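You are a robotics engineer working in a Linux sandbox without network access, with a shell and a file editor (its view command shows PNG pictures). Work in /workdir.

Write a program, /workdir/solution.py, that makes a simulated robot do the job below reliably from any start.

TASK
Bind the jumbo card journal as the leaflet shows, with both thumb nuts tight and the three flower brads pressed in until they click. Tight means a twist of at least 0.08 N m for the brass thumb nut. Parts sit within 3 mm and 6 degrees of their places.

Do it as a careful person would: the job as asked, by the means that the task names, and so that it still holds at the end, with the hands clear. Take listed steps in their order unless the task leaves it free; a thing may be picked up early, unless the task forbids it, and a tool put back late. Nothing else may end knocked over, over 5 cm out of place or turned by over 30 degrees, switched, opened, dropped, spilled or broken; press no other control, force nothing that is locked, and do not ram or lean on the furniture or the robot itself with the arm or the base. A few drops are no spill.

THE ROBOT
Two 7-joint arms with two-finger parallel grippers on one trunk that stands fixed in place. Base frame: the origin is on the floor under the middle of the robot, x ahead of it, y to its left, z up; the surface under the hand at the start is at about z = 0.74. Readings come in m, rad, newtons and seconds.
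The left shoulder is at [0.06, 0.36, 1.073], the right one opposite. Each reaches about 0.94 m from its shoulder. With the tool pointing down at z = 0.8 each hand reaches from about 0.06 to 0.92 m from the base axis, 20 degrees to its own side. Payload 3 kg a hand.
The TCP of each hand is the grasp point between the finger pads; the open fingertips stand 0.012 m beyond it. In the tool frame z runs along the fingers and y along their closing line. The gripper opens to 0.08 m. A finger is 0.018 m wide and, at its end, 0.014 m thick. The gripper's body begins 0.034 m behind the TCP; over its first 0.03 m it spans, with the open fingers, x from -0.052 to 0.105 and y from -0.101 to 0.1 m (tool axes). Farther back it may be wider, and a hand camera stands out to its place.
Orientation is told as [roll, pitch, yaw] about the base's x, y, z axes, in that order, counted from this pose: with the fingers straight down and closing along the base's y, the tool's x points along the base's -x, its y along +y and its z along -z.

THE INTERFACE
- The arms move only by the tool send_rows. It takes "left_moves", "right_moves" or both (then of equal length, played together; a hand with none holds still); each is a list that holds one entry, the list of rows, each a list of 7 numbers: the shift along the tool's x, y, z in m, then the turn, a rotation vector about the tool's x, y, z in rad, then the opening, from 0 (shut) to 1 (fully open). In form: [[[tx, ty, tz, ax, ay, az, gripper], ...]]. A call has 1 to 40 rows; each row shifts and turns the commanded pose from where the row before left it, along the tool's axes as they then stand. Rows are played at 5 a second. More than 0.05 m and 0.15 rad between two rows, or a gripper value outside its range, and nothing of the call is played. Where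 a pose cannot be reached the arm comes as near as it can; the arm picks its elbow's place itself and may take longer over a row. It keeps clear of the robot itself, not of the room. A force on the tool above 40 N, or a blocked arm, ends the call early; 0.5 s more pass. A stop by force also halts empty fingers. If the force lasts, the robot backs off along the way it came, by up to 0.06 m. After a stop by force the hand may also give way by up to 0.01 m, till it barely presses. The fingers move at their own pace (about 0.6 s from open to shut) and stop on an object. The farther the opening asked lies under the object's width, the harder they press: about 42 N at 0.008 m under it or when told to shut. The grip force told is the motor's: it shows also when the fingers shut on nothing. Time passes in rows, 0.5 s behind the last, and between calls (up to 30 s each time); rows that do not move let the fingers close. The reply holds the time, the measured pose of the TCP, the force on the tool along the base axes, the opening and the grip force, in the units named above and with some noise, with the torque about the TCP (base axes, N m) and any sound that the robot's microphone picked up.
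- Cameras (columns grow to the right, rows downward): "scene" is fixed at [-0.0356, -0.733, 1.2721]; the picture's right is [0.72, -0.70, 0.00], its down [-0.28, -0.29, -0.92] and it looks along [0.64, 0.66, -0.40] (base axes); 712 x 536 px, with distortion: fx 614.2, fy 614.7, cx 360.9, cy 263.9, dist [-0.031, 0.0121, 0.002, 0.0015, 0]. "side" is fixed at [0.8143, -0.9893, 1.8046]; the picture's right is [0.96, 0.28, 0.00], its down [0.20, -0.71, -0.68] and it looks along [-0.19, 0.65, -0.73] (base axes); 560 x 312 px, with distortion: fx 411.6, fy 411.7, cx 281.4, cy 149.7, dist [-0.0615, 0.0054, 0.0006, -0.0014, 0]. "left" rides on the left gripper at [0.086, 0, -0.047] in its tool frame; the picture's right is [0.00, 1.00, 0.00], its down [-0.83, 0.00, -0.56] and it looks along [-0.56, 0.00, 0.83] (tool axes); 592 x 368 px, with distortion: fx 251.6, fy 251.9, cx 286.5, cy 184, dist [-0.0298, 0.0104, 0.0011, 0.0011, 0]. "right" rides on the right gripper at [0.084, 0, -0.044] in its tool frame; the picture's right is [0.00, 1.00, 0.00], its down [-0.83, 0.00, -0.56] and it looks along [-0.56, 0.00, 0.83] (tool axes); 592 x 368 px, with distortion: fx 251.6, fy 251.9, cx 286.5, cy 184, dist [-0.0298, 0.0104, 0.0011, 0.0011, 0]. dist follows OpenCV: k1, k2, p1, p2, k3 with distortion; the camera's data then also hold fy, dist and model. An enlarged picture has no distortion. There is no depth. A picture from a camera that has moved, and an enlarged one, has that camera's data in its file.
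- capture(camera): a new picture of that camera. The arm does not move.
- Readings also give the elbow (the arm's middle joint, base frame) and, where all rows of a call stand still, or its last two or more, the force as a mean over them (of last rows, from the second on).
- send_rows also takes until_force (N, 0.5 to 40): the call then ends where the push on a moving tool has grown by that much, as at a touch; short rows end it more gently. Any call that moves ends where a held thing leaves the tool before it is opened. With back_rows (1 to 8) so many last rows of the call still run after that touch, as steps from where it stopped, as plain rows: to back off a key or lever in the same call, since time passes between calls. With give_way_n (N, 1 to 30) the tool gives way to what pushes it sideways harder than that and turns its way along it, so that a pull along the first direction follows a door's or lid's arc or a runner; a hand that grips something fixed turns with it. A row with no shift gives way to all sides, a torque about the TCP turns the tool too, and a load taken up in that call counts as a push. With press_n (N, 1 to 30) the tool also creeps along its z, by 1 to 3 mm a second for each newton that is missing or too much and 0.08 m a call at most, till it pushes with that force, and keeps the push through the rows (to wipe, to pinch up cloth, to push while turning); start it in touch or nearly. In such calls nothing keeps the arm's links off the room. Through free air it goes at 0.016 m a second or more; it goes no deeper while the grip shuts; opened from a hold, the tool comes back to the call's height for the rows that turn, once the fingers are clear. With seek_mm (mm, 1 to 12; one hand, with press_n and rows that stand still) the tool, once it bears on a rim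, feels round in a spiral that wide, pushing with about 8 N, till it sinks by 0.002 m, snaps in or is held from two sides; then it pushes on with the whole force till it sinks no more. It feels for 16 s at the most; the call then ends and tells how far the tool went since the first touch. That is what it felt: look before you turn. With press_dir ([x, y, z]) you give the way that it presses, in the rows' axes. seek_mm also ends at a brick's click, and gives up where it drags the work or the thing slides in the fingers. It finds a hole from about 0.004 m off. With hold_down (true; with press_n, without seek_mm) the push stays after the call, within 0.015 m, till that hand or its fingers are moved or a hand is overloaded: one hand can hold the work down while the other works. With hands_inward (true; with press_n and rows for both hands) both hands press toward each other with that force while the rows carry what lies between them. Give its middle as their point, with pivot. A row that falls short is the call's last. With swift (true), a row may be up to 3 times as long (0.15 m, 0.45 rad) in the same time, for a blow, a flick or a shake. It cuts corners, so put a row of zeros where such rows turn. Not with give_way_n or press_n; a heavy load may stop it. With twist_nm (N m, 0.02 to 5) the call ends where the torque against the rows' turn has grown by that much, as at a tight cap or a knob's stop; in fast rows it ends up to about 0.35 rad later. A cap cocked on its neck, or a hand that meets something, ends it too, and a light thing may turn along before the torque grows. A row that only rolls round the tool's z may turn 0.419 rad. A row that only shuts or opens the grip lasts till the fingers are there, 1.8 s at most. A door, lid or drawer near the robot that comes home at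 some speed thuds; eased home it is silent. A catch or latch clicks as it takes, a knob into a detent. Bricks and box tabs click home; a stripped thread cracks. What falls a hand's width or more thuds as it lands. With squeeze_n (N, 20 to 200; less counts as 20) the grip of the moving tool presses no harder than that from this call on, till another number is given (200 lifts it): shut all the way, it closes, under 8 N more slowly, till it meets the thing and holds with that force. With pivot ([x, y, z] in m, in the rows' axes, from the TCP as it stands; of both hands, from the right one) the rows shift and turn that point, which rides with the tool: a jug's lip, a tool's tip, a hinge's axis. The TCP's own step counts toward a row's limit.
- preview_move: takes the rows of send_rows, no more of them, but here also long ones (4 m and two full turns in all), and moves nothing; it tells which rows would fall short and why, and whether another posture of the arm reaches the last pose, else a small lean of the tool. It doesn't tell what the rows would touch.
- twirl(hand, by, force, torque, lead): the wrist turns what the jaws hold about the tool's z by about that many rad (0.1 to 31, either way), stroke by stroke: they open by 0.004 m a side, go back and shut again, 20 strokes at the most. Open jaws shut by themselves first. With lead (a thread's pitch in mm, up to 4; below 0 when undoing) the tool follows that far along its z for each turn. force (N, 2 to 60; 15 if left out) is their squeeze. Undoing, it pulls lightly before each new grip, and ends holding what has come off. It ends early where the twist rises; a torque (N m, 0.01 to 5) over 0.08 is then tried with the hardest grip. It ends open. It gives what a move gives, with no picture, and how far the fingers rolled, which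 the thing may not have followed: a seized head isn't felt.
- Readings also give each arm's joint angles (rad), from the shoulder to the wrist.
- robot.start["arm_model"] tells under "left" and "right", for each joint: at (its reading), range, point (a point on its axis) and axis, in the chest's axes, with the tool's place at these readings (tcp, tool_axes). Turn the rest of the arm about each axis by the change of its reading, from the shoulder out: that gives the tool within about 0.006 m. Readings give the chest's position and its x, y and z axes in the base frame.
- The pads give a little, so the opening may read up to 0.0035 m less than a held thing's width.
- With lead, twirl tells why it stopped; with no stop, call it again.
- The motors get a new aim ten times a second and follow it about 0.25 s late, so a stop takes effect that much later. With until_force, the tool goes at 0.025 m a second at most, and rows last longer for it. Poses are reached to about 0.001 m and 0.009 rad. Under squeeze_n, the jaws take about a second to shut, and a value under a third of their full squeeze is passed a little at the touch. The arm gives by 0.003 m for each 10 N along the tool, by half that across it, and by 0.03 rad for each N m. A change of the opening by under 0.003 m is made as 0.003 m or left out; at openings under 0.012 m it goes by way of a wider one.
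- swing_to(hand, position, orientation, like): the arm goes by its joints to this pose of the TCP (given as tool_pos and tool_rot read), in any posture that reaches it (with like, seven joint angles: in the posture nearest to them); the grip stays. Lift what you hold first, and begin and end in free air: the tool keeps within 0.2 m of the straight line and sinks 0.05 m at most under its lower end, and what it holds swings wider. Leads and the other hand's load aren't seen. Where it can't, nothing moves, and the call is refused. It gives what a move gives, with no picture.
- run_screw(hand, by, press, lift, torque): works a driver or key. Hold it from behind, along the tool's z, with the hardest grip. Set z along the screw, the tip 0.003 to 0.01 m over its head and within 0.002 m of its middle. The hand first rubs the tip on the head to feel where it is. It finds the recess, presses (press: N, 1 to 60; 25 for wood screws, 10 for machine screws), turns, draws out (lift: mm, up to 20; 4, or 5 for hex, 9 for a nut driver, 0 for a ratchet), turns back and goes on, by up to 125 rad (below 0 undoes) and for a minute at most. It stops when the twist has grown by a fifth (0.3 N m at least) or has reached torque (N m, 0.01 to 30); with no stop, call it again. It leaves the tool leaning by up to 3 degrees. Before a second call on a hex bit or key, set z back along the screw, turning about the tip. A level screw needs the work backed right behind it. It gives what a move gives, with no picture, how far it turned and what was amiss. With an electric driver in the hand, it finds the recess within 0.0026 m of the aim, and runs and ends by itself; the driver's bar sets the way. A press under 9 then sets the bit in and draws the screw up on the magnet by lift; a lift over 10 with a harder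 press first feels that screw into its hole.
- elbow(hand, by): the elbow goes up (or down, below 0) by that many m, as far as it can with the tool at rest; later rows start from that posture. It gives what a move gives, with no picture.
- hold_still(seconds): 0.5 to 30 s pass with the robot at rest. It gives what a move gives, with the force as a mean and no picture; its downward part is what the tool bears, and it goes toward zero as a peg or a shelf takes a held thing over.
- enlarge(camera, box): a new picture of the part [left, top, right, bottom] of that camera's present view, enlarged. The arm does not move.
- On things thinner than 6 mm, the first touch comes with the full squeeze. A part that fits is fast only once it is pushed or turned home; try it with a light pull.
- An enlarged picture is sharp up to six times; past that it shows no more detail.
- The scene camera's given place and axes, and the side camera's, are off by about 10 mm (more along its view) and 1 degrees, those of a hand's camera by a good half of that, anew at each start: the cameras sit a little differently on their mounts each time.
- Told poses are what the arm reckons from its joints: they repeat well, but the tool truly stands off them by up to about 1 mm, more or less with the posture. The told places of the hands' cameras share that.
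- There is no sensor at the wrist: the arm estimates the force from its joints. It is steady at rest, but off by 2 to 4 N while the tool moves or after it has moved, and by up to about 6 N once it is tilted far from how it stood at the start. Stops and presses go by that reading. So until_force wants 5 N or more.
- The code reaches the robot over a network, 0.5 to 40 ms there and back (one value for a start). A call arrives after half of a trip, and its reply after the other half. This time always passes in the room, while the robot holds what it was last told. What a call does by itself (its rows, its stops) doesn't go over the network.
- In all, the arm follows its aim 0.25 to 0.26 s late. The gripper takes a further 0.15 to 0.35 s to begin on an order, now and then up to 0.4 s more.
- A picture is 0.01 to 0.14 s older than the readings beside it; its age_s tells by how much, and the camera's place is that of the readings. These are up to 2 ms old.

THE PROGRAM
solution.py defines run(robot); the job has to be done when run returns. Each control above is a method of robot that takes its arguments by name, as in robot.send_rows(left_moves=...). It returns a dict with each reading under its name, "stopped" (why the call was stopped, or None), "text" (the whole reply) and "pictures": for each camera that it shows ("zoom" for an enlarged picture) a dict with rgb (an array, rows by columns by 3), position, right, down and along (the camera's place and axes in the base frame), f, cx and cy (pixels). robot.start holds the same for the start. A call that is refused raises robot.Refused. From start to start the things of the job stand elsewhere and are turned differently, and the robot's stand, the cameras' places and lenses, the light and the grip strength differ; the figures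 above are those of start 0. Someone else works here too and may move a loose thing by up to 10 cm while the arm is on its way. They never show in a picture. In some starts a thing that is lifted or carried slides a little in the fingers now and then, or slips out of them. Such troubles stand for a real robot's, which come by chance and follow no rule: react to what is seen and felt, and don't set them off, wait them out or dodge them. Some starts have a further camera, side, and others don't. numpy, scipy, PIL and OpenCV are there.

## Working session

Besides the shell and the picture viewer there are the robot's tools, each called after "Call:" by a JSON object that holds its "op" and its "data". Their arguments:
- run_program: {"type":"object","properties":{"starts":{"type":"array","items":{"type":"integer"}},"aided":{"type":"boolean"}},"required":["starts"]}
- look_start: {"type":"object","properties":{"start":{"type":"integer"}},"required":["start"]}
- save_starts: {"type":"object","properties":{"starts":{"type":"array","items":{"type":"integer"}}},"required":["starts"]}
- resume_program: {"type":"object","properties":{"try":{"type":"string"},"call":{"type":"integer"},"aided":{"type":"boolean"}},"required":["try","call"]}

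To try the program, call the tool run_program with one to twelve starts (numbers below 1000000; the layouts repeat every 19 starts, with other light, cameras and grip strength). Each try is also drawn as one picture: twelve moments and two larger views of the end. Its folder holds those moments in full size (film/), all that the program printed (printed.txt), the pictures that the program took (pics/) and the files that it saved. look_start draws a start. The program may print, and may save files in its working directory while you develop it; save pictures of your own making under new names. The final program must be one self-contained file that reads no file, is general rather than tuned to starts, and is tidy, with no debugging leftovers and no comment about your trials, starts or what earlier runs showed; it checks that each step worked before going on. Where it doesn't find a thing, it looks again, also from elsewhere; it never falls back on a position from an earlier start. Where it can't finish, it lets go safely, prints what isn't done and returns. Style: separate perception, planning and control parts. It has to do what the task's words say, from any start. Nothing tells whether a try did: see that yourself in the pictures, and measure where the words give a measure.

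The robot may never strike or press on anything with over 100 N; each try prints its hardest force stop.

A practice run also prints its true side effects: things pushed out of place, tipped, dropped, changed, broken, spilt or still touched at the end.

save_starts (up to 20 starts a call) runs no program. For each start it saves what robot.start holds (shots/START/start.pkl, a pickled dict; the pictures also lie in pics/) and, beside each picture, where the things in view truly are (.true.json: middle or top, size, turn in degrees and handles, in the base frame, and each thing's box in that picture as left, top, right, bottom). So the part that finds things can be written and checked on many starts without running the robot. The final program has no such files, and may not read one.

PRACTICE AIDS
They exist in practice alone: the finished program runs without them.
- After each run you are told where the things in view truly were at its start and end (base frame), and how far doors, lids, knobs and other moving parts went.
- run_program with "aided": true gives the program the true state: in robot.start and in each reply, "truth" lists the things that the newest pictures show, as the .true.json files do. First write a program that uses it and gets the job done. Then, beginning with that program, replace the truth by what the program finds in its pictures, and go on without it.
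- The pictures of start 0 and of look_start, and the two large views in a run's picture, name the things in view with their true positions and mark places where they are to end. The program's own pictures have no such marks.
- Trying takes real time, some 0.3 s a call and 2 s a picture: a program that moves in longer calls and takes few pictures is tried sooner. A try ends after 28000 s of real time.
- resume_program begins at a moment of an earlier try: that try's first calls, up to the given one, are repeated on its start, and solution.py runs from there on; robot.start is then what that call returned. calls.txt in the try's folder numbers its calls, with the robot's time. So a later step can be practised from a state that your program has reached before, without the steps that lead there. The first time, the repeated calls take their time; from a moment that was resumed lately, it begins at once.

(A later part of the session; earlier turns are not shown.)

```bash
cd /workdir && cat src/46_handling.py
```

```text
# ----------------------------------------------------------------------------
# Control: handling a part
# ----------------------------------------------------------------------------

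APPROACH = 0.03
HOVER = 4 * MM
SQUEEZE = 35.0
TOUCH_FORCE = 11.0


class Handling:
    """One transfer of a part, from taking hold to letting go. The part's pose follows the hand that holds it."""

    def __init__(self, arms, scene, transfer):
        self.arms, self.scene, self.hand = arms, scene, arms.take(transfer.grasp.side)
        self.part, self.grasp, self.place = transfer.part, transfer.grasp, transfer.place
        self.shape, self.held = transfer.part.shape, transfer.grasp.held

    @property
    def holding(self):
        return self.hand.opening == 0 and -4.5 * MM < self.hand.gap - self.grasp.width < 2 * MM

    def check_hold(self):
        self.part.pose = self.hand.pose @ self.held
        if not self.holding:
            raise Mishap("it slipped out of the fingers")

    def carry_to(self, tool):
        try:
            self.arms.travel(self.hand, tool, self.held(self.shape.points))
        finally:
            self.check_hold()

    def pick(self):
        hand, part = self.hand, self.part
        hand.opening = self.grasp.opening
        self.arms.travel(hand, self.grasp.tool.raised(APPROACH))
        view = hand.look(part.pose.t, 0.06 if isinstance(self.shape, Card) else 0.016)
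        fit = fit_below(view, part, self.scene.solids_near(part.pose.t, part))
        if fit.support < FAIR_SUPPORT:
            raise Mishap("it no longer lies where it was seen")
        tool = self.grasp.tool.shifted(fit.pose.t - part.pose.t)
        hand.move(tool.raised(APPROACH / 2), tool, speed=0.025, until_force=TOUCH_FORCE)
        if np.linalg.norm(hand.pose.t - tool.t) > 2.5 * MM:
            raise Mishap("the fingers met something beside it")
        hand.shut(SQUEEZE)
        if not self.holding:
            raise Mishap("the fingers did not close on it")
        self.scene.loose.remove(part)
        hand.move(tool.raised(APPROACH), speed=0.06)
        self.check_hold()

    def look_at_hold(self):
        """Update how the part sits in the fingers; tells how far that is from what was believed."""
        if isinstance(self.shape, Card):
            views = [self.hand.look_in_hand(point, 0.035) for point in self.held(np.vstack([POSTS, np.zeros(3)]))]
        else:
            views = [self.hand.look_in_hand(self.held.t, 0.018)]
        fit = fit_in_hand(views, self.shape, self.held)
        if fit.support < FAIR_SUPPORT:
            raise Mishap("it sits unclearly in the fingers")
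        before, self.held = self.held, fit.pose
        return displacement(before, self.held, self.shape.points)

    def tool_for(self, step, seat):
        """The tool pose that puts the part on its measured seat as it is held now."""
        goal, solids = self.scene.goal(step), self.scene.solids()
        _, tool = plan_place(self.hand.side, self.shape, self.held, self.grasp.width, goal, solids, self.place)
        if tool is None:
            raise Mishap("it cannot be fitted as it is held")
        self.place = tool
        return seat @ goal.inv() @ tool

    def line_up(self, step, seat, height):
        """Hold the part at that height over its seat, until a look shows that it has stayed put in the fingers."""
        self.carry_to(self.place.at_height(OVER_POSTS_Z))
        self.look_at_hold()
        tool = self.tool_for(step, seat)
        for _ in range(4):
            if np.linalg.norm(rotation_between(self.hand.pose, tool)) > 0.3:
                self.carry_to(tool.at_height(OVER_POSTS_Z))
            self.hand.move(tool.raised(height + HOVER), tool.raised(height), speed=0.04)
            self.check_hold()
            self.look_at_hold()
            before, tool = tool, self.tool_for(step, seat)
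            if separation(before, tool) < 3 * MM:
                return tool
        raise Mishap("it keeps sliding in the fingers")

    def lower(self, path):
        """Follow a path downwards with care; tells whether the hand got to its end."""
        self.hand.follow(path, until_force=TOUCH_FORCE)
        self.check_hold()
        return self.hand.pose.t[2] - path[-1].t[2] < 1.5 * MM

    def thread(self, tool, descent):
        """Circle down past the place where the part can catch, more widely if it does; tells whether it got past."""
        path = straight_down(tool, descent.entry + HOVER, descent.catch, 2.5 * MM)
        if self.lower(path + wiggle(tool, descent.catch, descent.clear, (0.6 * MM, 0.6 * MM), 3)):
            return True
        caught = self.hand.pose.t[2] - tool.t[2]
        below = max(caught - 4 * MM, descent.clear)
        path = wiggle(tool, caught + MM, below, (0.8 * MM, 2 * MM), 5)
        return self.lower(path + straight_down(tool, below, descent.clear, MM))

    def descend(self, tool, descent):
        """Lower the part; tells whether to let it go. Lifting a nut that has bitten would lift the journal too."""
        rest = straight_down(tool, descent.clear + MM, descent.release, 4 * MM)
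        if self.thread(tool, descent) and (self.shape is NUT or self.look_at_hold() < 2.5 * MM) and self.lower(rest):
            return True
        return self.shape is NUT and self.hand.pose.t[2] - tool.t[2] < descent.entry - MM

    def insert(self, step, seat):
        descent = plan_descent(step)
        for _ in range(3):
            tool = self.line_up(step, seat, descent.entry + HOVER)
            if self.descend(tool, descent):
                self.let_go()
                self.part.pose = seat
                return
            self.hand.move(tool.raised(descent.entry + 2 * HOVER), speed=0.03)
        raise Mishap("it does not go into its place")

    def set_down(self):
        """Put the part on a free spot, as nearly upright as the hold allows."""
        solids = self.scene.solids()
        spots = free_spots(self.shape, solids)
        tool = plan_set_down(self.hand.side, self.shape, self.held, self.grasp.width, spots, solids) or self.grasp.tool
        self.carry_to(tool.raised(APPROACH))
        self.lower(straight_down(tool, APPROACH, 4 * MM, 5 * MM) + straight_down(tool, 4 * MM, 0, 2 * MM))
        self.let_go()

    def let_go(self):
        self.hand.open_to(self.grasp.width + RELEASE_PLAY)
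        self.rise()

    def rise(self):
        self.hand.move(self.hand.aim.at_height(max(self.hand.pose.t[2], OVER_POSTS_Z)), speed=0.1)

    def abandon(self):
        """Leave the part lying safely and take the hand out of the way."""
        if self.holding:
            self.rise()
            with suppress(Mishap):
                self.set_down()
        if self.hand.opening == 0:
            self.hand.open_to(self.grasp.opening)
        self.rise()
        if self.part not in self.scene.loose:
            self.part.pose = self.scene.fallen(self.part)


# ----------------------------------------------------------------------------
# Control: fastening
# ----------------------------------------------------------------------------

NUT_GRIP = 7.5 * MM
NUT_OPENING = 0.029
NUT_STROKE = 4.4
# A weak grip slips before the first of these torques; all of them are well over what counts as tight.
NUT_TORQUES = (0.2, 0.16, 0.13)
HARDEST_PRESS = 31.0


class NutTurning:
    """Winds a nut that rests on its post down the thread, and twists it tight."""

    def __init__(self, arms, nut, seat):
        hand = arms.nearest(nut.pose.t)
        if stretch(hand.side, tool_pose(nut.pose.t)) > LONGEST_STRETCH - 5 * MM:
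            hand = arms.take(min(arms.hands, key=lambda side: stretch(side, tool_pose(nut.pose.t))))
        self.arms, self.hand, self.nut = arms, hand, nut
        self.end = Pose(t=nut.pose.t).at_height(seat.t[2] + NUT_DROP - THREAD_LENGTH)

    def grip(self, roll):
        side, middle = self.hand.side, self.nut.pose.t
        yaw = bearing(side, middle) - side * np.pi / 4 + roll
        return leaned_into_reach(side, tool_pose(middle + NUT_GRIP * UP, yaw=yaw), middle)

    def way_left(self):
        """How far the nut is seen to be from the end of the thread."""
        self.hand.settle()
        fit = fit_on_seat([self.hand.look(self.nut.pose.t, 0.02)], NUT, self.nut.pose, ())
        if fit.support > FAIR_SUPPORT:
            self.nut.pose = self.end.at_height(fit.pose.t[2])
        elif fit.support < 0.3:
            raise Mishap("it is no longer on its post")
        return self.nut.pose.t[2] - self.end.t[2]

    def wind_down(self):
        for _ in range(4):
            strokes = min(round(self.way_left() / THREAD_PITCH * 2 * np.pi / NUT_STROKE), 5)
            if strokes < 1:
                break
            self.hand.move(self.grip(NUT_STROKE / 2).raised(-0.2 * MM * strokes), until_force=TOUCH_FORCE)
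            for _ in range(strokes):
                self.hand.wind(NUT_STROKE, 2 * NUT.radius)

    def twist(self, angle, **options):
        self.hand.move(self.grip(np.sign(angle)))
        reply = self.hand.twirl(by=angle, lead=float(np.sign(angle)) * THREAD_PITCH / MM, **options)
        self.hand.opening = NUT_OPENING
        return reply["stopped"] or ""

    def tighten(self):
        """Tells whether the nut took the torque at the end of the thread; one that binds before is backed off."""
        self.hand.opening = NUT_OPENING
        self.arms.travel(self.hand, self.grip(NUT_STROKE / 2).raised(APPROACH))
        for torque in NUT_TORQUES:
            self.wind_down()
            if "torque asked" in self.twist(3 * np.pi, torque=torque):
                if self.way_left() < 1.5 * MM:
                    return True
                self.twist(-3 * np.pi)
                self.hand.open_to(NUT_OPENING)
        return False


def press_brad(arms, brad):
    """Press a brad that stands in its hole with the shut fingertips, harder and harder, until it clicks."""
    hand, top = arms.nearest(brad.pose.t), brad.pose.t + (BRAD.half_height + FINGERTIP) * UP
    tool = leaned_into_reach(hand.side, tool_pose(top, yaw=tool_angles(hand.pose)[2]), brad.pose.t)
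    hand.opening = 0.0
    arms.travel(hand, tool.raised(0.01))
    idle, clicks = hand.push, arms.clicks
    for depth in np.arange(6, 32, 2.5) * MM:
        hand.move(tool.raised(-depth), speed=0.015, until_force=HARDEST_PRESS)
        if arms.clicks > clicks or hand.push - idle > HARDEST_PRESS - 3:
            break
    hand.move(tool.at_height(OVER_POSTS_Z), speed=0.06)


def straighten_cover(arms, seen, seat):
    """Take the cover by its block and ease it from where it is seen to the middle of the play that its holes leave."""
    def grip(cover):
        tool = tool_pose(cover(COVER.handle.pose.t), yaw=cover.yaw).at_height(seat.t[2] + 0.0145)
        return leaned_into_reach(hand.side, tool, seat.t)

    hand, opening = arms.nearest(seat.t), 2 * COVER.handle.half[1] + 0.012
    hand.opening = opening
    arms.travel(hand, grip(seen).raised(APPROACH))
    if not hand.move(grip(seen), speed=0.025, until_force=TOUCH_FORCE)["stopped"]:
        hand.shut(SQUEEZE)
        hand.move(grip(seat), speed=0.01, until_force=TOUCH_FORCE)
        hand.open_to(opening)
    hand.move(grip(seat).at_height(OVER_POSTS_Z), speed=0.06)
```

```bash
cd /workdir && cat runs/020_start212/printed.txt; sed -n '880,945p' runs/020_start212/calls.txt | cut -c1-220
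```

```text
Stopped (a nut does not come tight). Not done: nut, brad, brad, brad.
880 1026.2 s enlarge
881 1029.4 s send_rows
882 1030.2 s send_rows
883 1030.2 s enlarge
884 1032.3 s send_rows
885 1033.8 s send_rows
886 1035.4 s send_rows
887 1038.3 s send_rows
888 1039.0 s send_rows
889 1039.0 s enlarge
890 1040.4 s send_rows
891 1040.4 s enlarge
892 1044.6 s send_rows
893 1045.3 s send_rows
894 1046.4 s send_rows
895 1047.8 s send_rows
896 1047.8 s enlarge
897 1053.5 s send_rows
898 1054.3 s send_rows
899 1055.0 s send_rows
900 1055.0 s enlarge
901 1056.8 s send_rows
902 1063.1 s send_rows
903 1069.4 s send_rows
904 1076.1 s send_rows
905 1082.7 s send_rows
906 1089.3 s send_rows
907 1090.0 s send_rows
908 1090.7 s send_rows
909 1090.8 s enlarge
910 1091.5 s send_rows
911 1098.1 s send_rows
912 1104.4 s send_rows
913 1110.7 s send_rows
914 1116.8 s send_rows
915 1123.2 s send_rows
916 1123.9 s send_rows
917 1124.6 s send_rows
918 1124.6 s enlarge
919 1125.4 s send_rows
920 1132.1 s send_rows
921 1138.6 s send_rows
922 1144.8 s send_rows
923 1151.5 s send_rows
924 1158.0 s send_rows
925 1158.7 s send_rows
926 1159.5 s send_rows
927 1159.5 s enlarge
928 1160.3 s send_rows
929 1166.6 s send_rows
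930 1173.2 s send_rows
931 1179.7 s send_rows
932 1186.1 s send_rows
933 1192.6 s send_rows
934 1195.5 s send_rows
935 1210.6 s twirl
936 1211.8 s send_rows
937 1211.8 s enlarge
938 1216.5 s send_rows
939 1265.9 s twirl
940 1266.8 s send_rows
941 1267.5 s send_rows
942 1267.5 s enlarge
943 1268.3 s send_rows
944 1274.8 s send_rows
945 1281.3 s send_rows
```

```bash
cd /workdir && python3 dev/pic.py 020_start212 905-927 937 942 951 978 1014 && echo ok
```

```text
ok
```

View /workdir/pics/m.png

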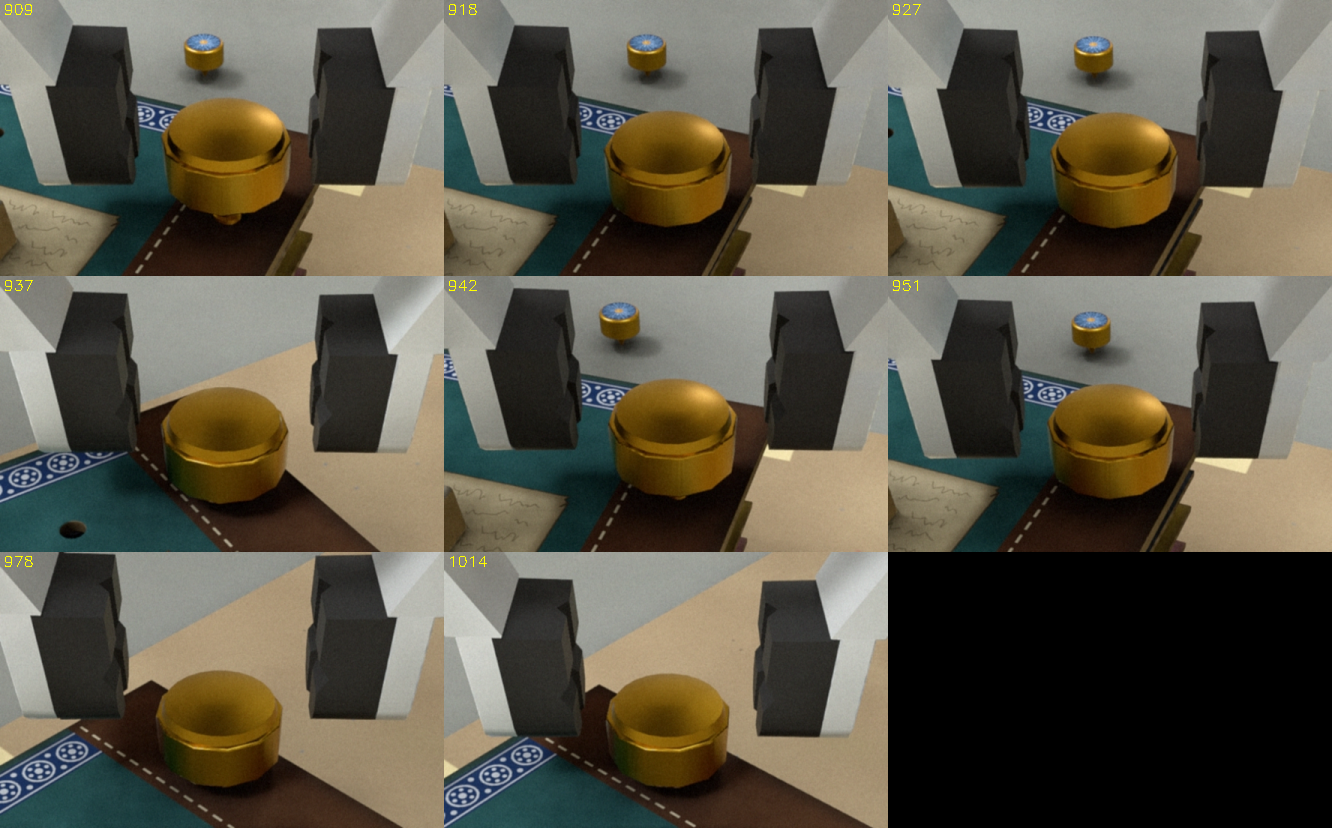

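```bash
cd /workdir && cat src/20_views.py src/26_fits.py
```

```text
# ----------------------------------------------------------------------------
# Perception: pictures and model fitting
# ----------------------------------------------------------------------------

def nominal_mount():
    sin, cos = np.sin(CAMERA_TILT), np.cos(CAMERA_TILT)
    return Pose(np.array([[0, 1, 0], [-cos, 0, -sin], [-sin, 0, cos]]).T, CAMERA_PLACE)


class View:
    """An undistorted picture from a hand camera, with the poses of the tool and of the camera."""

    def __init__(self, picture, tool, mount, gap):
        self.rgb = np.ascontiguousarray(picture["rgb"][..., :3])
        self.smooth = cv2.GaussianBlur(self.rgb.astype(np.float32), (0, 0), 0.9)
        self.f = float(picture["f"])
        self.centre = np.array([picture["cx"], picture["cy"]], float)
        self.tool, self.camera = tool, tool @ mount
        self.fingers = [solid.moved(tool) for solid in finger_solids(gap)]

    @property
    def eye(self):
        return self.camera.t

    def project(self, points):
        q = (np.asarray(points, float) - self.eye) @ self.camera.R
        return self.centre + self.f * q[..., :2] / np.maximum(q[..., 2:], 1e-3)

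    def rays(self, pixels):
        x = (np.asarray(pixels, float) - self.centre) / self.f
        return unit(np.concatenate([x, np.ones_like(x[..., :1])], -1) @ self.camera.R.T)

    def scale_at(self, point):
        """Pixels per metre at that point."""
        return self.f / max((point - self.eye) @ self.camera.axis, 1e-3)

    def in_frame(self, pixels, margin=2):
        size = np.array(self.rgb.shape[1::-1])
        return np.all((pixels >= margin) & (pixels <= size - 1 - margin), axis=-1)

    def shows(self, points, margin=2):
        """Whether each point is in the picture and not behind a finger."""
        return self.in_frame(self.project(points), margin) & in_sight(self.fingers, self.eye, points, 0.3 * MM)

    def sample(self, pixels, method=cv2.INTER_LINEAR):
        pixels = np.asarray(pixels, np.float32)
        table = pixels if pixels.ndim == 3 else pixels.reshape(1, -1, 2)
        colours = cv2.remap(self.smooth, table, None, method, borderMode=cv2.BORDER_REPLICATE)
        return colours.reshape(pixels.shape[:-1] + (3,))

    def colours(self, points):
        return self.sample(self.project(points))

    def project_outline(self, outline):
        """Pixels of an outline's points and the normals of its edges in the picture."""
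        pixels = self.project(outline[:, :3])
        along = unit(self.project(outline[:, :3] + 1e-4 * outline[:, 3:6]) - pixels)
        return pixels, np.column_stack([along[:, 1], -along[:, 0]])


def find_edges(view, pixels, normals, reach):
    """Offset along each normal of the best colour edge within reach (pixels), and its contrast."""
    step = 0.5 if reach < 8 else 1.0
    steps = np.arange(-np.ceil(reach) - 2, np.ceil(reach) + 2.01, step)
    colours = view.sample(pixels[:, None] + steps[:, None] * normals[:, None], cv2.INTER_CUBIC)
    profile = np.sqrt(np.maximum(colours, 0) + 30)
    span = int(round(1 / step))
    slope = np.linalg.norm(profile[:, 2 * span:] - profile[:, :-2 * span], axis=-1)
    steps = steps[span + 1:-span - 1]
    before, here, after = slope[:, :-2], slope[:, 1:-1], slope[:, 2:]
    merit = np.where((here >= before) & (here >= after), np.sqrt(here) * (1 - 0.45 * (steps / (reach + 1)) ** 2), 0)
    rows, best = np.arange(len(pixels)), merit.argmax(1)
    b, h, a = before[rows, best], here[rows, best], after[rows, best]
    offset = steps[best] + step * np.clip(0.5 * (b - a) / np.minimum(b - 2 * h + a, -1e-6), -1, 1)
    return offset, np.where(merit[rows, best] > 0, h, 0)


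def visible_outline(view, shape, pose, blockers=()):
    """The part of a shape's outline, in the base frame, that the view should show."""
    outline = placed_outline(pose, shape.outline(pose.inv()(view.eye)))
    return outline[view.shows(outline[:, :3], 4) & in_sight(blockers, view.eye, outline[:, :3], -0.7 * MM)]


Fit = namedtuple("Fit", "pose support count")
GOOD_SUPPORT = 0.7


def refine(views, shape, pose, reach, spread, blockers=(), slack=0.25 * MM):
    """Move a shape until its outline lies on the edges in the views.

    reach is how far from the outline edges are sought at first. spread tells how far the pose is expected to shift
    along and to turn about the base axes, slack how far each view may be off by itself.
    The result's support is the share of the outline that ends on an edge.
    """
    stiffness = np.diag(1 / np.r_[spread, np.full(2 * len(views), slack + 1e-6)] ** 2)
    moved = np.zeros(len(stiffness))
    hits = count = 0
    for reach in np.r_[reach, np.geomspace(reach, 0.25 * MM, 6), 0.25 * MM]:
        normal_matrix, gradient = stiffness.copy(), -stiffness @ moved
        hits = count = 0
        for index, view in enumerate(views):
            outline = visible_outline(view, shape, pose, blockers)
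            if len(outline) == 0:
                continue
            unknowns = np.r_[0:6, 6 + 2 * index, 7 + 2 * index]
            pixels, normals = view.project_outline(outline)
            scale = view.scale_at(outline[:, :3].mean(0))
            reach_px = max(2.5, reach * scale)
            offset, contrast = find_edges(view, pixels + scale * moved[unknowns[6:]], normals, reach_px)
            q = (outline[:, :3] - view.eye) @ view.camera.R
            slope = np.column_stack([normals, -(normals * q[:, :2]).sum(1) / q[:, 2]]) * (view.f / q[:, 2:])
            slope = slope @ view.camera.R.T
            jacobian = np.hstack([slope, np.cross(outline[:, :3] - pose.t, slope), scale * normals])
            clear = np.clip((contrast - 0.15) / 0.35, 0, 1)
            weight = 0.3 * clear / (1 + (offset / (0.35 * reach_px)) ** 2) ** 2
            normal_matrix[np.ix_(unknowns, unknowns)] += jacobian.T @ (jacobian * weight[:, None])
            gradient[unknowns] += jacobian.T @ (weight * offset)
            hits += (clear * (np.abs(offset) < max(1.2, 0.25 * MM * scale))).sum()
            count += len(offset)
        step = np.linalg.solve(normal_matrix, gradient)
        moved += step
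        pose = Pose(turn(step[3:6]) @ pose.R, pose.t + step[:3])
    return Fit(pose, hits / max(count, 1), count)


def pad_corners(side):
    return PAD_OUTLINE * [1, side, 1] + [0, side * FULL_GAP / 2, 0]


class OpenPads:
    """The edges of the open finger pads that the hand's own camera sees."""

    @staticmethod
    def outline(_eye):
        edges = ((1, 16), (3, 10), (5, 2), (8, 3), (9, 3), (10, 6), (11, 3), (13, 9), (14, 10), (15, 10))
        return np.vstack([line_edge(corners[i], corners[(i + 1) % len(corners)], count, 0.15)
                          for corners in (pad_corners(-1), pad_corners(1)) for i, count in edges])


class PadView(View):
    """A picture of one open finger, taken as if the camera sat exactly on its mount."""

    def __init__(self, picture, side):
        super().__init__(picture, Pose(), nominal_mount(), FULL_GAP)
        self.side, self.fingers = side, []

    def pad_ray(self):
        """The ray to the middle of the dark pad, and how well its silhouette matched."""
        corners = pad_corners(self.side)
        middle = self.project(corners.mean(0))
        darkness = cv2.resize(-np.sqrt(self.smooth.max(-1)), None, fx=0.25, fy=0.25, interpolation=cv2.INTER_AREA)
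        darkness = cv2.copyMakeBorder(darkness, 45, 45, 45, 45, cv2.BORDER_REPLICATE)
        found = []
        for size in (0.82, 0.9, 1.0, 1.1, 1.22):
            shape = np.zeros((91, 91), np.float32)
            cv2.fillPoly(shape, [np.int32(16 * (45 + size * (self.project(corners) - middle) / 4))], 1, shift=4)
            _, match, _, place = cv2.minMaxLoc(cv2.matchTemplate(darkness, shape, cv2.TM_CCOEFF_NORMED))
            found.append((match, place))
        match, place = max(found)
        return self.rays(4 * np.array(place) + 1.5), match


def calibrate_mount(views):
    """The camera's true pose in the tool frame, from pictures of the hand's own open fingers."""
    lhs, rhs = np.zeros((3, 3)), np.zeros(3)
    for side in (-1, 1):
        ray, _ = max((view.pad_ray() for view in views if view.side == side), key=lambda found: found[1])
        across = np.eye(3) - np.outer(ray, ray)
        lhs += across
        rhs += across @ (CAMERA_PLACE - pad_corners(side).mean(0))

    fit = refine(views, OpenPads(), Pose(t=np.linalg.solve(lhs, rhs)), 1.6 * MM, [0.01] * 3 + [0.008] * 3, slack=0)
    return fit._replace(pose=fit.pose.inv() @ nominal_mount())


# ----------------------------------------------------------------------------
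# Perception: things whose poses are roughly known
# ----------------------------------------------------------------------------

FAIR_SUPPORT = 0.55


def best_fit(views, shape, guesses, reach, spread, blockers=(), slack=0.0, enough=0.8):
    """Refine one guess after the other until a fit has enough support; a later fit has to be clearly better to count."""
    best = None
    for guess in guesses:
        fit = refine(views, shape, guess, reach, spread, blockers, slack)
        fit = refine(views, shape, fit.pose, reach / 3, spread, blockers, slack)
        if best is None or fit.support > best.support + 0.04:
            best = fit
        if fit.support >= enough:
            break
    return best


def nearest_first(*ranges):
    return sorted(grid_points(*ranges), key=np.linalg.norm)


def fit_lying_card(views, part, blockers, other_guesses=()):
    """A card's pose from close views: first its lean is sought, then its place, as printed lines mimic edges."""
    def best_of(guesses):
        return best_fit(views, part.shape, guesses, 4 * MM, [0.005] * 3 + [0.1] * 3, blockers, 0.5 * MM, 0.75)

    leans = [part.pose.turned(5 * DEG * np.array([x, y, 0]), part.pose.t).raised(5 * MM * z)
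             for x, y, z in nearest_first(*[(-1, 0, 1)] * 3)]
    pose = best_of([*other_guesses, *leans]).pose
    return best_of(pose @ Pose(t=4 * MM * shift) for shift in nearest_first(range(-2, 3), range(-2, 3), (0,)))


def fit_below(view, part, blockers):
    """The pose of a resting part from the hand that is about to take it."""
    return best_fit([view], part.shape, [part.pose], 2.5 * MM, [0.002, 0.002, 0.0004] + [0.02] * 3, blockers)


def fit_in_hand(views, shape, held):
    """The pose of a part in the tool frame; it may have slid along the pads and turned between them."""
    size, grip = np.linalg.norm(shape.points, axis=1).max(), held(shape.handle.pose.t)
    guesses = (held.turned((0, spin * 4 * MM / size, 0), grip).shifted(2.5 * MM * np.array([x, 0, z]))
               for x, z, spin in nearest_first(range(-3, 4), range(-2, 3), range(-2, 3)))
    return best_fit(views, shape, guesses, 1.8 * MM, [0.002, 0.0005, 0.002, 0.03, 0.12, 0.02],
                    enough=0.75 if isinstance(shape, Card) else 0.88)


def fit_landmark(views, shape, point, blockers):
    """The place of a post's tip or of a hole. The thread blurs a post's height, which is known well enough."""
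    guesses = [Pose(t=point + 2 * MM * shift) for shift in nearest_first(range(-3, 4), range(-3, 4), (-0.6, 0, 0.6))]
    fit = best_fit(views, shape, guesses, 2 * MM, [0.003] * 3 + [1e-4] * 3, blockers, 0.1 * MM, 0.84)
    if shape is POST:
        return fit._replace(pose=fit.pose.at_height(np.clip(fit.pose.t[2], point[2] - 0.6 * MM, point[2] + MM)))
    return fit


def fit_on_seat(views, shape, seat, blockers):
    """The pose of a part that may sit higher or lower on its post, or in a hole that has shifted with the cover."""
    aside = (-2, 0, 2) if shape is BRAD else (0,)
    guesses = [seat.shifted(MM * shift) for shift in nearest_first(aside, aside, (-1.9, 0, 1.9, 3.8))]
    return best_fit(views, shape, guesses, 2 * MM, [0.0004, 0.0004, 0.003] + [0.03] * 3, blockers)


def features(view):
    """The pixels and descriptors of a view's distinctive points."""
    found, descriptors = cv2.SIFT_create(contrastThreshold=0.02).detectAndCompute(view.rgb, None)
    return np.reshape([point.pt for point in found], (-1, 2)), descriptors if found else np.zeros((0, 128), np.float32)


class Likeness:
    """The print on a card's face, by which the card is known again however it has come to lie."""

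    def __init__(self, views, part):
        self.shape, self.prints = part.shape, []
        for view in views:
            pixels, descriptors = features(view)
            eye, rays = part.pose.inv()(view.eye), view.rays(pixels) @ part.pose.R
            points = eye - rays * eye[2] / rays[:, 2:]
            kept = (self.shape.sheet.distance(points) < MM) & in_sight([self.shape.handle], eye, points, MM)
            self.prints.append((points[kept], descriptors[kept]))
        self.colours = self.face_colours(views, part.pose)

    def face_colours(self, views, pose):
        """Log colours over the face as the view sees them that shows most of it; not a number where it is hidden."""
        points = pose(0.9 * self.shape.points[np.abs(self.shape.points[:, 2]) < 1e-6])
        view = max(views, key=lambda view: view.shows(points).sum())
        return np.where(view.shows(points)[:, None], np.log(view.colours(points) + 8), np.nan)

    def has_hue(self, view, pose):
        change = self.face_colours([view], pose) - self.colours
        change = change[np.isfinite(change[:, 0])]
        return len(change) > 0 and np.ptp(change.mean(0)) < 0.3

    def poses_in(self, view):
        """The poses that the print gives in a view, each with the number of points that agree on it."""
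        pixels, descriptors = features(view)
        pairs = [np.r_[points[best.queryIdx], (pixels[best.trainIdx] - view.centre) / view.f]
                 for points, known in self.prints if min(len(known), len(descriptors)) > 1
                 for best, second in cv2.BFMatcher().knnMatch(known, descriptors, 2)
                 if best.distance < 0.85 * second.distance]
        if len(pairs) < 8:
            return []
        pairs = np.array(pairs)
        _, agree = cv2.findHomography(pairs[:, :2], pairs[:, 3:], cv2.RANSAC, 3 / view.f, maxIters=20000)
        pairs = pairs[agree.ravel() > 0]
        count = len(np.unique(pairs[:, 3:], axis=0))
        if count < 8:
            return []
        _, turns, shifts, _ = cv2.solvePnPGeneric(pairs[:, :3].copy(), pairs[:, 3:].copy(), np.eye(3), None,
                                                  flags=cv2.SOLVEPNP_IPPE)
        poses = [view.camera @ Pose(turn(rotvec), shift.ravel()) for rotvec, shift in zip(turns, shifts)]
        return [(count, pose) for pose in poses if abs(pose.t[2] - BOARD_Z) < 0.1 and self.has_hue(view, pose)]

    def guesses(self, views):
        found = [item for view in views for item in self.poses_in(view)]
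        return [pose for _, pose in sorted(found, key=lambda item: -item[0])[:4]]
```

```bash
cd /workdir && cat dev/rv.py; cat src/40_hand.py src/42_arms.py; ls runs/020_start212/pics | head -30; cat runs/020_start212/pics/$(ls runs/020_start212/pics | grep json | sed -n 12p)
```

```text
"""load views and scenes of a logged run"""
import sys,pickle,glob; sys.path.insert(0,'/workdir/dev')
from sol import *
from pic import table
from mont import mont
class Run:
    def __init__(s,name):
        s.d=glob.glob('/workdir/runs/'+name)[0]; s.T,s.calls=table(s.d); s.V=pickle.load(open(s.d+'/views.pkl','rb'))
    def view(s,n):
        f,c,R,t,mR,mt,gap=s.V[n]; v=View(dict(rgb=cv2.imread(s.T[n])[...,::-1],f=f,cx=c[0],cy=c[1]),Pose(R,t),Pose(mR,mt),gap); v.n=n; return v
    def views(s,lo,hi): return [s.view(n) for n in sorted(s.V) if lo<=n<=hi and n in s.T]
    def scene(s,k):
        d=pickle.load(open(f'{s.d}/state_{k}.pkl','rb')); c=Scene(); c.set_board(Pose(*d['B'])); c.loose,c.fitted=([Part(k,Pose(R,t)) for k,R,t in d[q]] for q in('loose','fitted')); c.mounts={k:Pose(*m) for k,m in d['m'].items()}; return c
def draw(v,pts,col=(0,255,0),im=None):
    im=np.ascontiguousarray(v.rgb[...,::-1]) if im is None else im
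    for p in v.project(np.asarray(pts)[:,:3]):
        if np.abs(p).max()<3000: cv2.circle(im,(int(p[0]*4),int(p[1]*4)),5,col,-1,cv2.LINE_AA,2)
    return im
def show(ims,cols=3,s=0.7): mont([cv2.resize(cv2.resize(i,(592,368))[::-1,::-1],None,fx=s,fy=s,interpolation=cv2.INTER_AREA) for i in ims],'/workdir/pics/m.png',cols)
# ----------------------------------------------------------------------------
# Control: one arm with its gripper and camera
# ----------------------------------------------------------------------------

ROW_TIME = 0.2
FASTEST_ROLL = 0.41


class Mishap(Exception):
    """An attempt went wrong; another one may work."""


class Unfinished(Exception):
    """The job cannot go on."""


class Hand:
    """Moves one arm from its measured pose to wanted poses and takes pictures with its camera."""

    def __init__(self, robot, name, readings):
        self.robot, self.name, self.readings = robot, name, readings
        self.side = 1 if name == "left" else -1
        self.mount = nominal_mount()
        self.opening = self.gap
        self.aim, self.aim_checks = self.pose, 1
        self.clicks = 0
        self.lens = robot.capture(camera=name)["pictures"][name]

    def reading(self, key):
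        return self.readings[f"{self.name}_{key}"]

    @property
    def pose(self):
        return tool_pose(self.reading("tool_pos"), *self.reading("tool_rot"))

    @property
    def gap(self):
        return float(self.reading("finger_gap"))

    @property
    def push(self):
        """The upward force on the tool."""
        return float(self.reading("contact_force")[2])

    def call(self, control, **arguments):
        try:
            reply = control(**arguments)
        except self.robot.Refused as refusal:
            self.forget_aim()
            raise Mishap(f"the robot refused: {refusal}") from refusal
        self.readings.update(reply)
        self.clicks += any(sound in str(reply.get("heard")) for sound in ("snap", "click"))
        return reply

    def row(self, step=np.zeros(6), opening=None):
        opening = self.opening if opening is None else opening
        return [float(value) for value in step] + [float(np.clip(opening / FULL_GAP, 0, 1))]

    def send(self, rows, **options):
        for first in range(0, len(rows), 40):
            reply = self.call(self.robot.send_rows, **{f"{self.name}_moves": [rows[first:first + 40]]}, **options)
            if reply["stopped"]:
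                break
        return reply

    def settle(self):
        for _ in range(4):
            before = self.pose
            self.send([self.row()])
            if np.linalg.norm(self.pose(CAMERA_PLACE) - before(CAMERA_PLACE)) < 0.4 * MM:
                break

    def open_to(self, gap):
        self.opening = gap
        self.send([self.row()] * 2)

    def shut(self, squeeze):
        self.opening = 0.0
        self.send([self.row()] * 3, squeeze_n=squeeze)

    def move(self, *poses, speed=0.22, spin=0.65, **options):
        return self.follow(path_through(self.side, (self.aim,) + poses, speed * ROW_TIME, spin * ROW_TIME), **options)

    def follow(self, path, **options):
        """Play a row for each pose of the path, and keep track of the pose that the arm is left aiming at."""
        steps = [(a, (b.t - a.t) @ a.R, rotation_between(a, b)) for a, b in zip([self.aim] + path, path)]
        reply = self.send([self.row(np.r_[shift, rotvec]) for _, shift, rotvec in steps], **options)
        self.aim, pose = path[-1], self.pose
        if reply["stopped"]:
            passed = [a @ Pose(turn(share * rotvec), share * shift)
                      for a, shift, rotvec in steps for share in np.linspace(0, 1, 21)]
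            self.aim, self.aim_checks = min(passed, key=lambda aim: separation(aim, pose)), 1
        elif not options:
            self.aim_checks = min(self.aim_checks + 1, 8) if separation(self.aim, pose) < 3 * MM else 1
            share = 1 / self.aim_checks
            self.aim = self.aim @ Pose(turn(share * rotation_between(self.aim, pose)), share * self.aim.inv()(pose.t))
        return reply

    def forget_aim(self):
        self.aim, self.aim_checks = self.pose, 1

    def wind(self, angle, width):
        """Take light hold of a round thing, roll it clockwise with a slight push, let go and roll back."""
        count = int(np.ceil(angle / FASTEST_ROLL))
        roll, push = np.array([0, 0, 0, 0, 0, angle / count]), np.array([0, 0, 1.2 * MM, 0, 0, 0])
        forth = [self.row(step, width - 3 * MM) for step in [np.zeros(6), push] + [roll] * count]
        back = [self.row(step) for step in [np.zeros(6), -push] + [-roll] * count]
        if self.send(forth + back, squeeze_n=200)["stopped"]:
            self.forget_aim()

    def twirl(self, **options):
        reply = self.call(self.robot.twirl, hand=self.name, **options)
        self.opening = self.gap
        self.forget_aim()
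        return reply

    def picture(self, box):
        return self.call(self.robot.enlarge, camera=self.name, box=[round(edge) for edge in box])["pictures"]["zoom"]

    def box_round(self, point, radius):
        """The part of the camera's picture that shows a ball given in the tool frame."""
        x, y, depth = self.mount.inv()(point)
        depth = max(depth, 0.02)
        size = np.array(self.lens["rgb"].shape[1::-1], float)
        ray = np.array([x, y]) / depth
        r2 = min(ray @ ray, 2.0)
        k1, k2 = self.lens.get("dist", (0, 0))[:2]
        middle = [self.lens["cx"], self.lens["cy"]] + self.lens["f"] * ray * (1 + k1 * r2 + k2 * r2 * r2)
        half = size * np.clip(self.lens["f"] * radius / depth * np.hypot(1, ray[1]) / size[1], 1 / 12, 0.5)
        middle = np.clip(middle, half, size - half)
        return np.r_[middle - half, middle + half]

    def view(self, box):
        return View(self.picture(box), self.pose, self.mount, self.gap)

    def look(self, point, radius):
        return self.view(self.box_round(self.pose.inv()(point), radius))

    def look_all_over(self):
        """Enlarged views that together cover the camera's picture down to the fingers."""
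        size = np.array(self.lens["rgb"].shape[1::-1])
        corners = grid_points((0, 0.31, 0.62), (0, 0.337))
        return [self.view(np.r_[corner * size, (corner + 0.38) * size]) for corner in corners]

    def look_in_hand(self, point, radius):
        """A view of a point given in the tool frame, with the tool frame as its world."""
        return View(self.picture(self.box_round(point, radius)), Pose(), self.mount, self.gap)

    def pad_views(self, radius):
        return [PadView(self.picture(self.box_round(pad_corners(side).mean(0), radius)), side) for side in (-1, 1)]

    def centred_pad_views(self):
        """Close views of the open pads, aimed by means of wider ones."""
        rough = calibrate_mount(self.pad_views(0.032))
        if rough.support > GOOD_SUPPORT:
            self.mount = rough.pose
        return self.pad_views(0.019)


# ----------------------------------------------------------------------------
# Control: both arms in the scene
# ----------------------------------------------------------------------------

class Arms:
    """Takes one hand at a time across the table while the other waits at its side."""

    def __init__(self, robot, scene):
        readings = dict(robot.start)
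        self.hands = {1: Hand(robot, "left", readings), -1: Hand(robot, "right", readings)}
        self.scene = scene

    @property
    def clicks(self):
        return sum(hand.clicks for hand in self.hands.values())

    def nearest(self, point):
        return min(self.hands.values(), key=lambda hand: np.linalg.norm(hand.pose.t - point))

    def travel(self, hand, end, load=None):
        for _ in range(2):
            if hand.move(*plan_route(hand.side, hand.aim, end, self.scene.solids(), hand.gap, load))["stopped"]:
                raise Mishap("the hand was stopped on its way")
            hand.settle()
            if separation(hand.pose, end) < 5 * MM:
                return
        raise Mishap("the hand did not arrive")

    def park(self, hand):
        rest = tool_pose((0.45, hand.side * 0.5, 1.0), yaw=hand.side * 0.3)
        if separation(hand.pose, rest) > 0.02:
            self.travel(hand, rest)

    def take(self, side):
        """The hand on that side, once the other is out of its way."""
        self.park(self.hands[-side])
        return self.hands[side]

    def calibrate(self, hand):
        """Find how a hand's camera sits, from its fingers in front of different backgrounds."""
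        if hand.gap < FULL_GAP - MM:
            hand.open_to(FULL_GAP)
        best, views = Fit(hand.mount, 0.0, 0), hand.centred_pad_views()
        for x, y in ((0.45, 0.5), (0.4, 0.3), (0.6, 0.4)):
            if best.support < 0.94:
                self.travel(hand, tool_pose((x, hand.side * y, 1.0), yaw=hand.side * 0.3))
                views = views[-2:] + hand.centred_pad_views()
                best = max(best, calibrate_mount(views), key=lambda fit: fit.support)
        if best.support < GOOD_SUPPORT:
            raise Unfinished(f"the {hand.name} camera does not show its fingers")
        hand.mount = best.pose


000_left.json
000_left.png
000_right.json
000_right.png
000_scene.json
000_scene.png
000_side.json
000_side.png
001_left.json
001_left.png
002_right.json
002_right.png
003_zoom.json
003_zoom.png
004_zoom.json
004_zoom.png
005_zoom.json
005_zoom.png
006_zoom.json
006_zoom.png
010_zoom.json
010_zoom.png
011_zoom.json
011_zoom.png
012_zoom.json
012_zoom.png
013_zoom.json
013_zoom.png
014_zoom.json
014_zoom.png
{"position": [0.3675, 0.475, 1.0464], "right": [-0.2917, 0.9565, 0.0006], "down": [0.7883, 0.2402, 0.5663], "along": [0.5416, 0.1657, -0.8242], "f": 508.9, "cx": 77.0, "cy": -7.0, "age_s": 0.031}
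```

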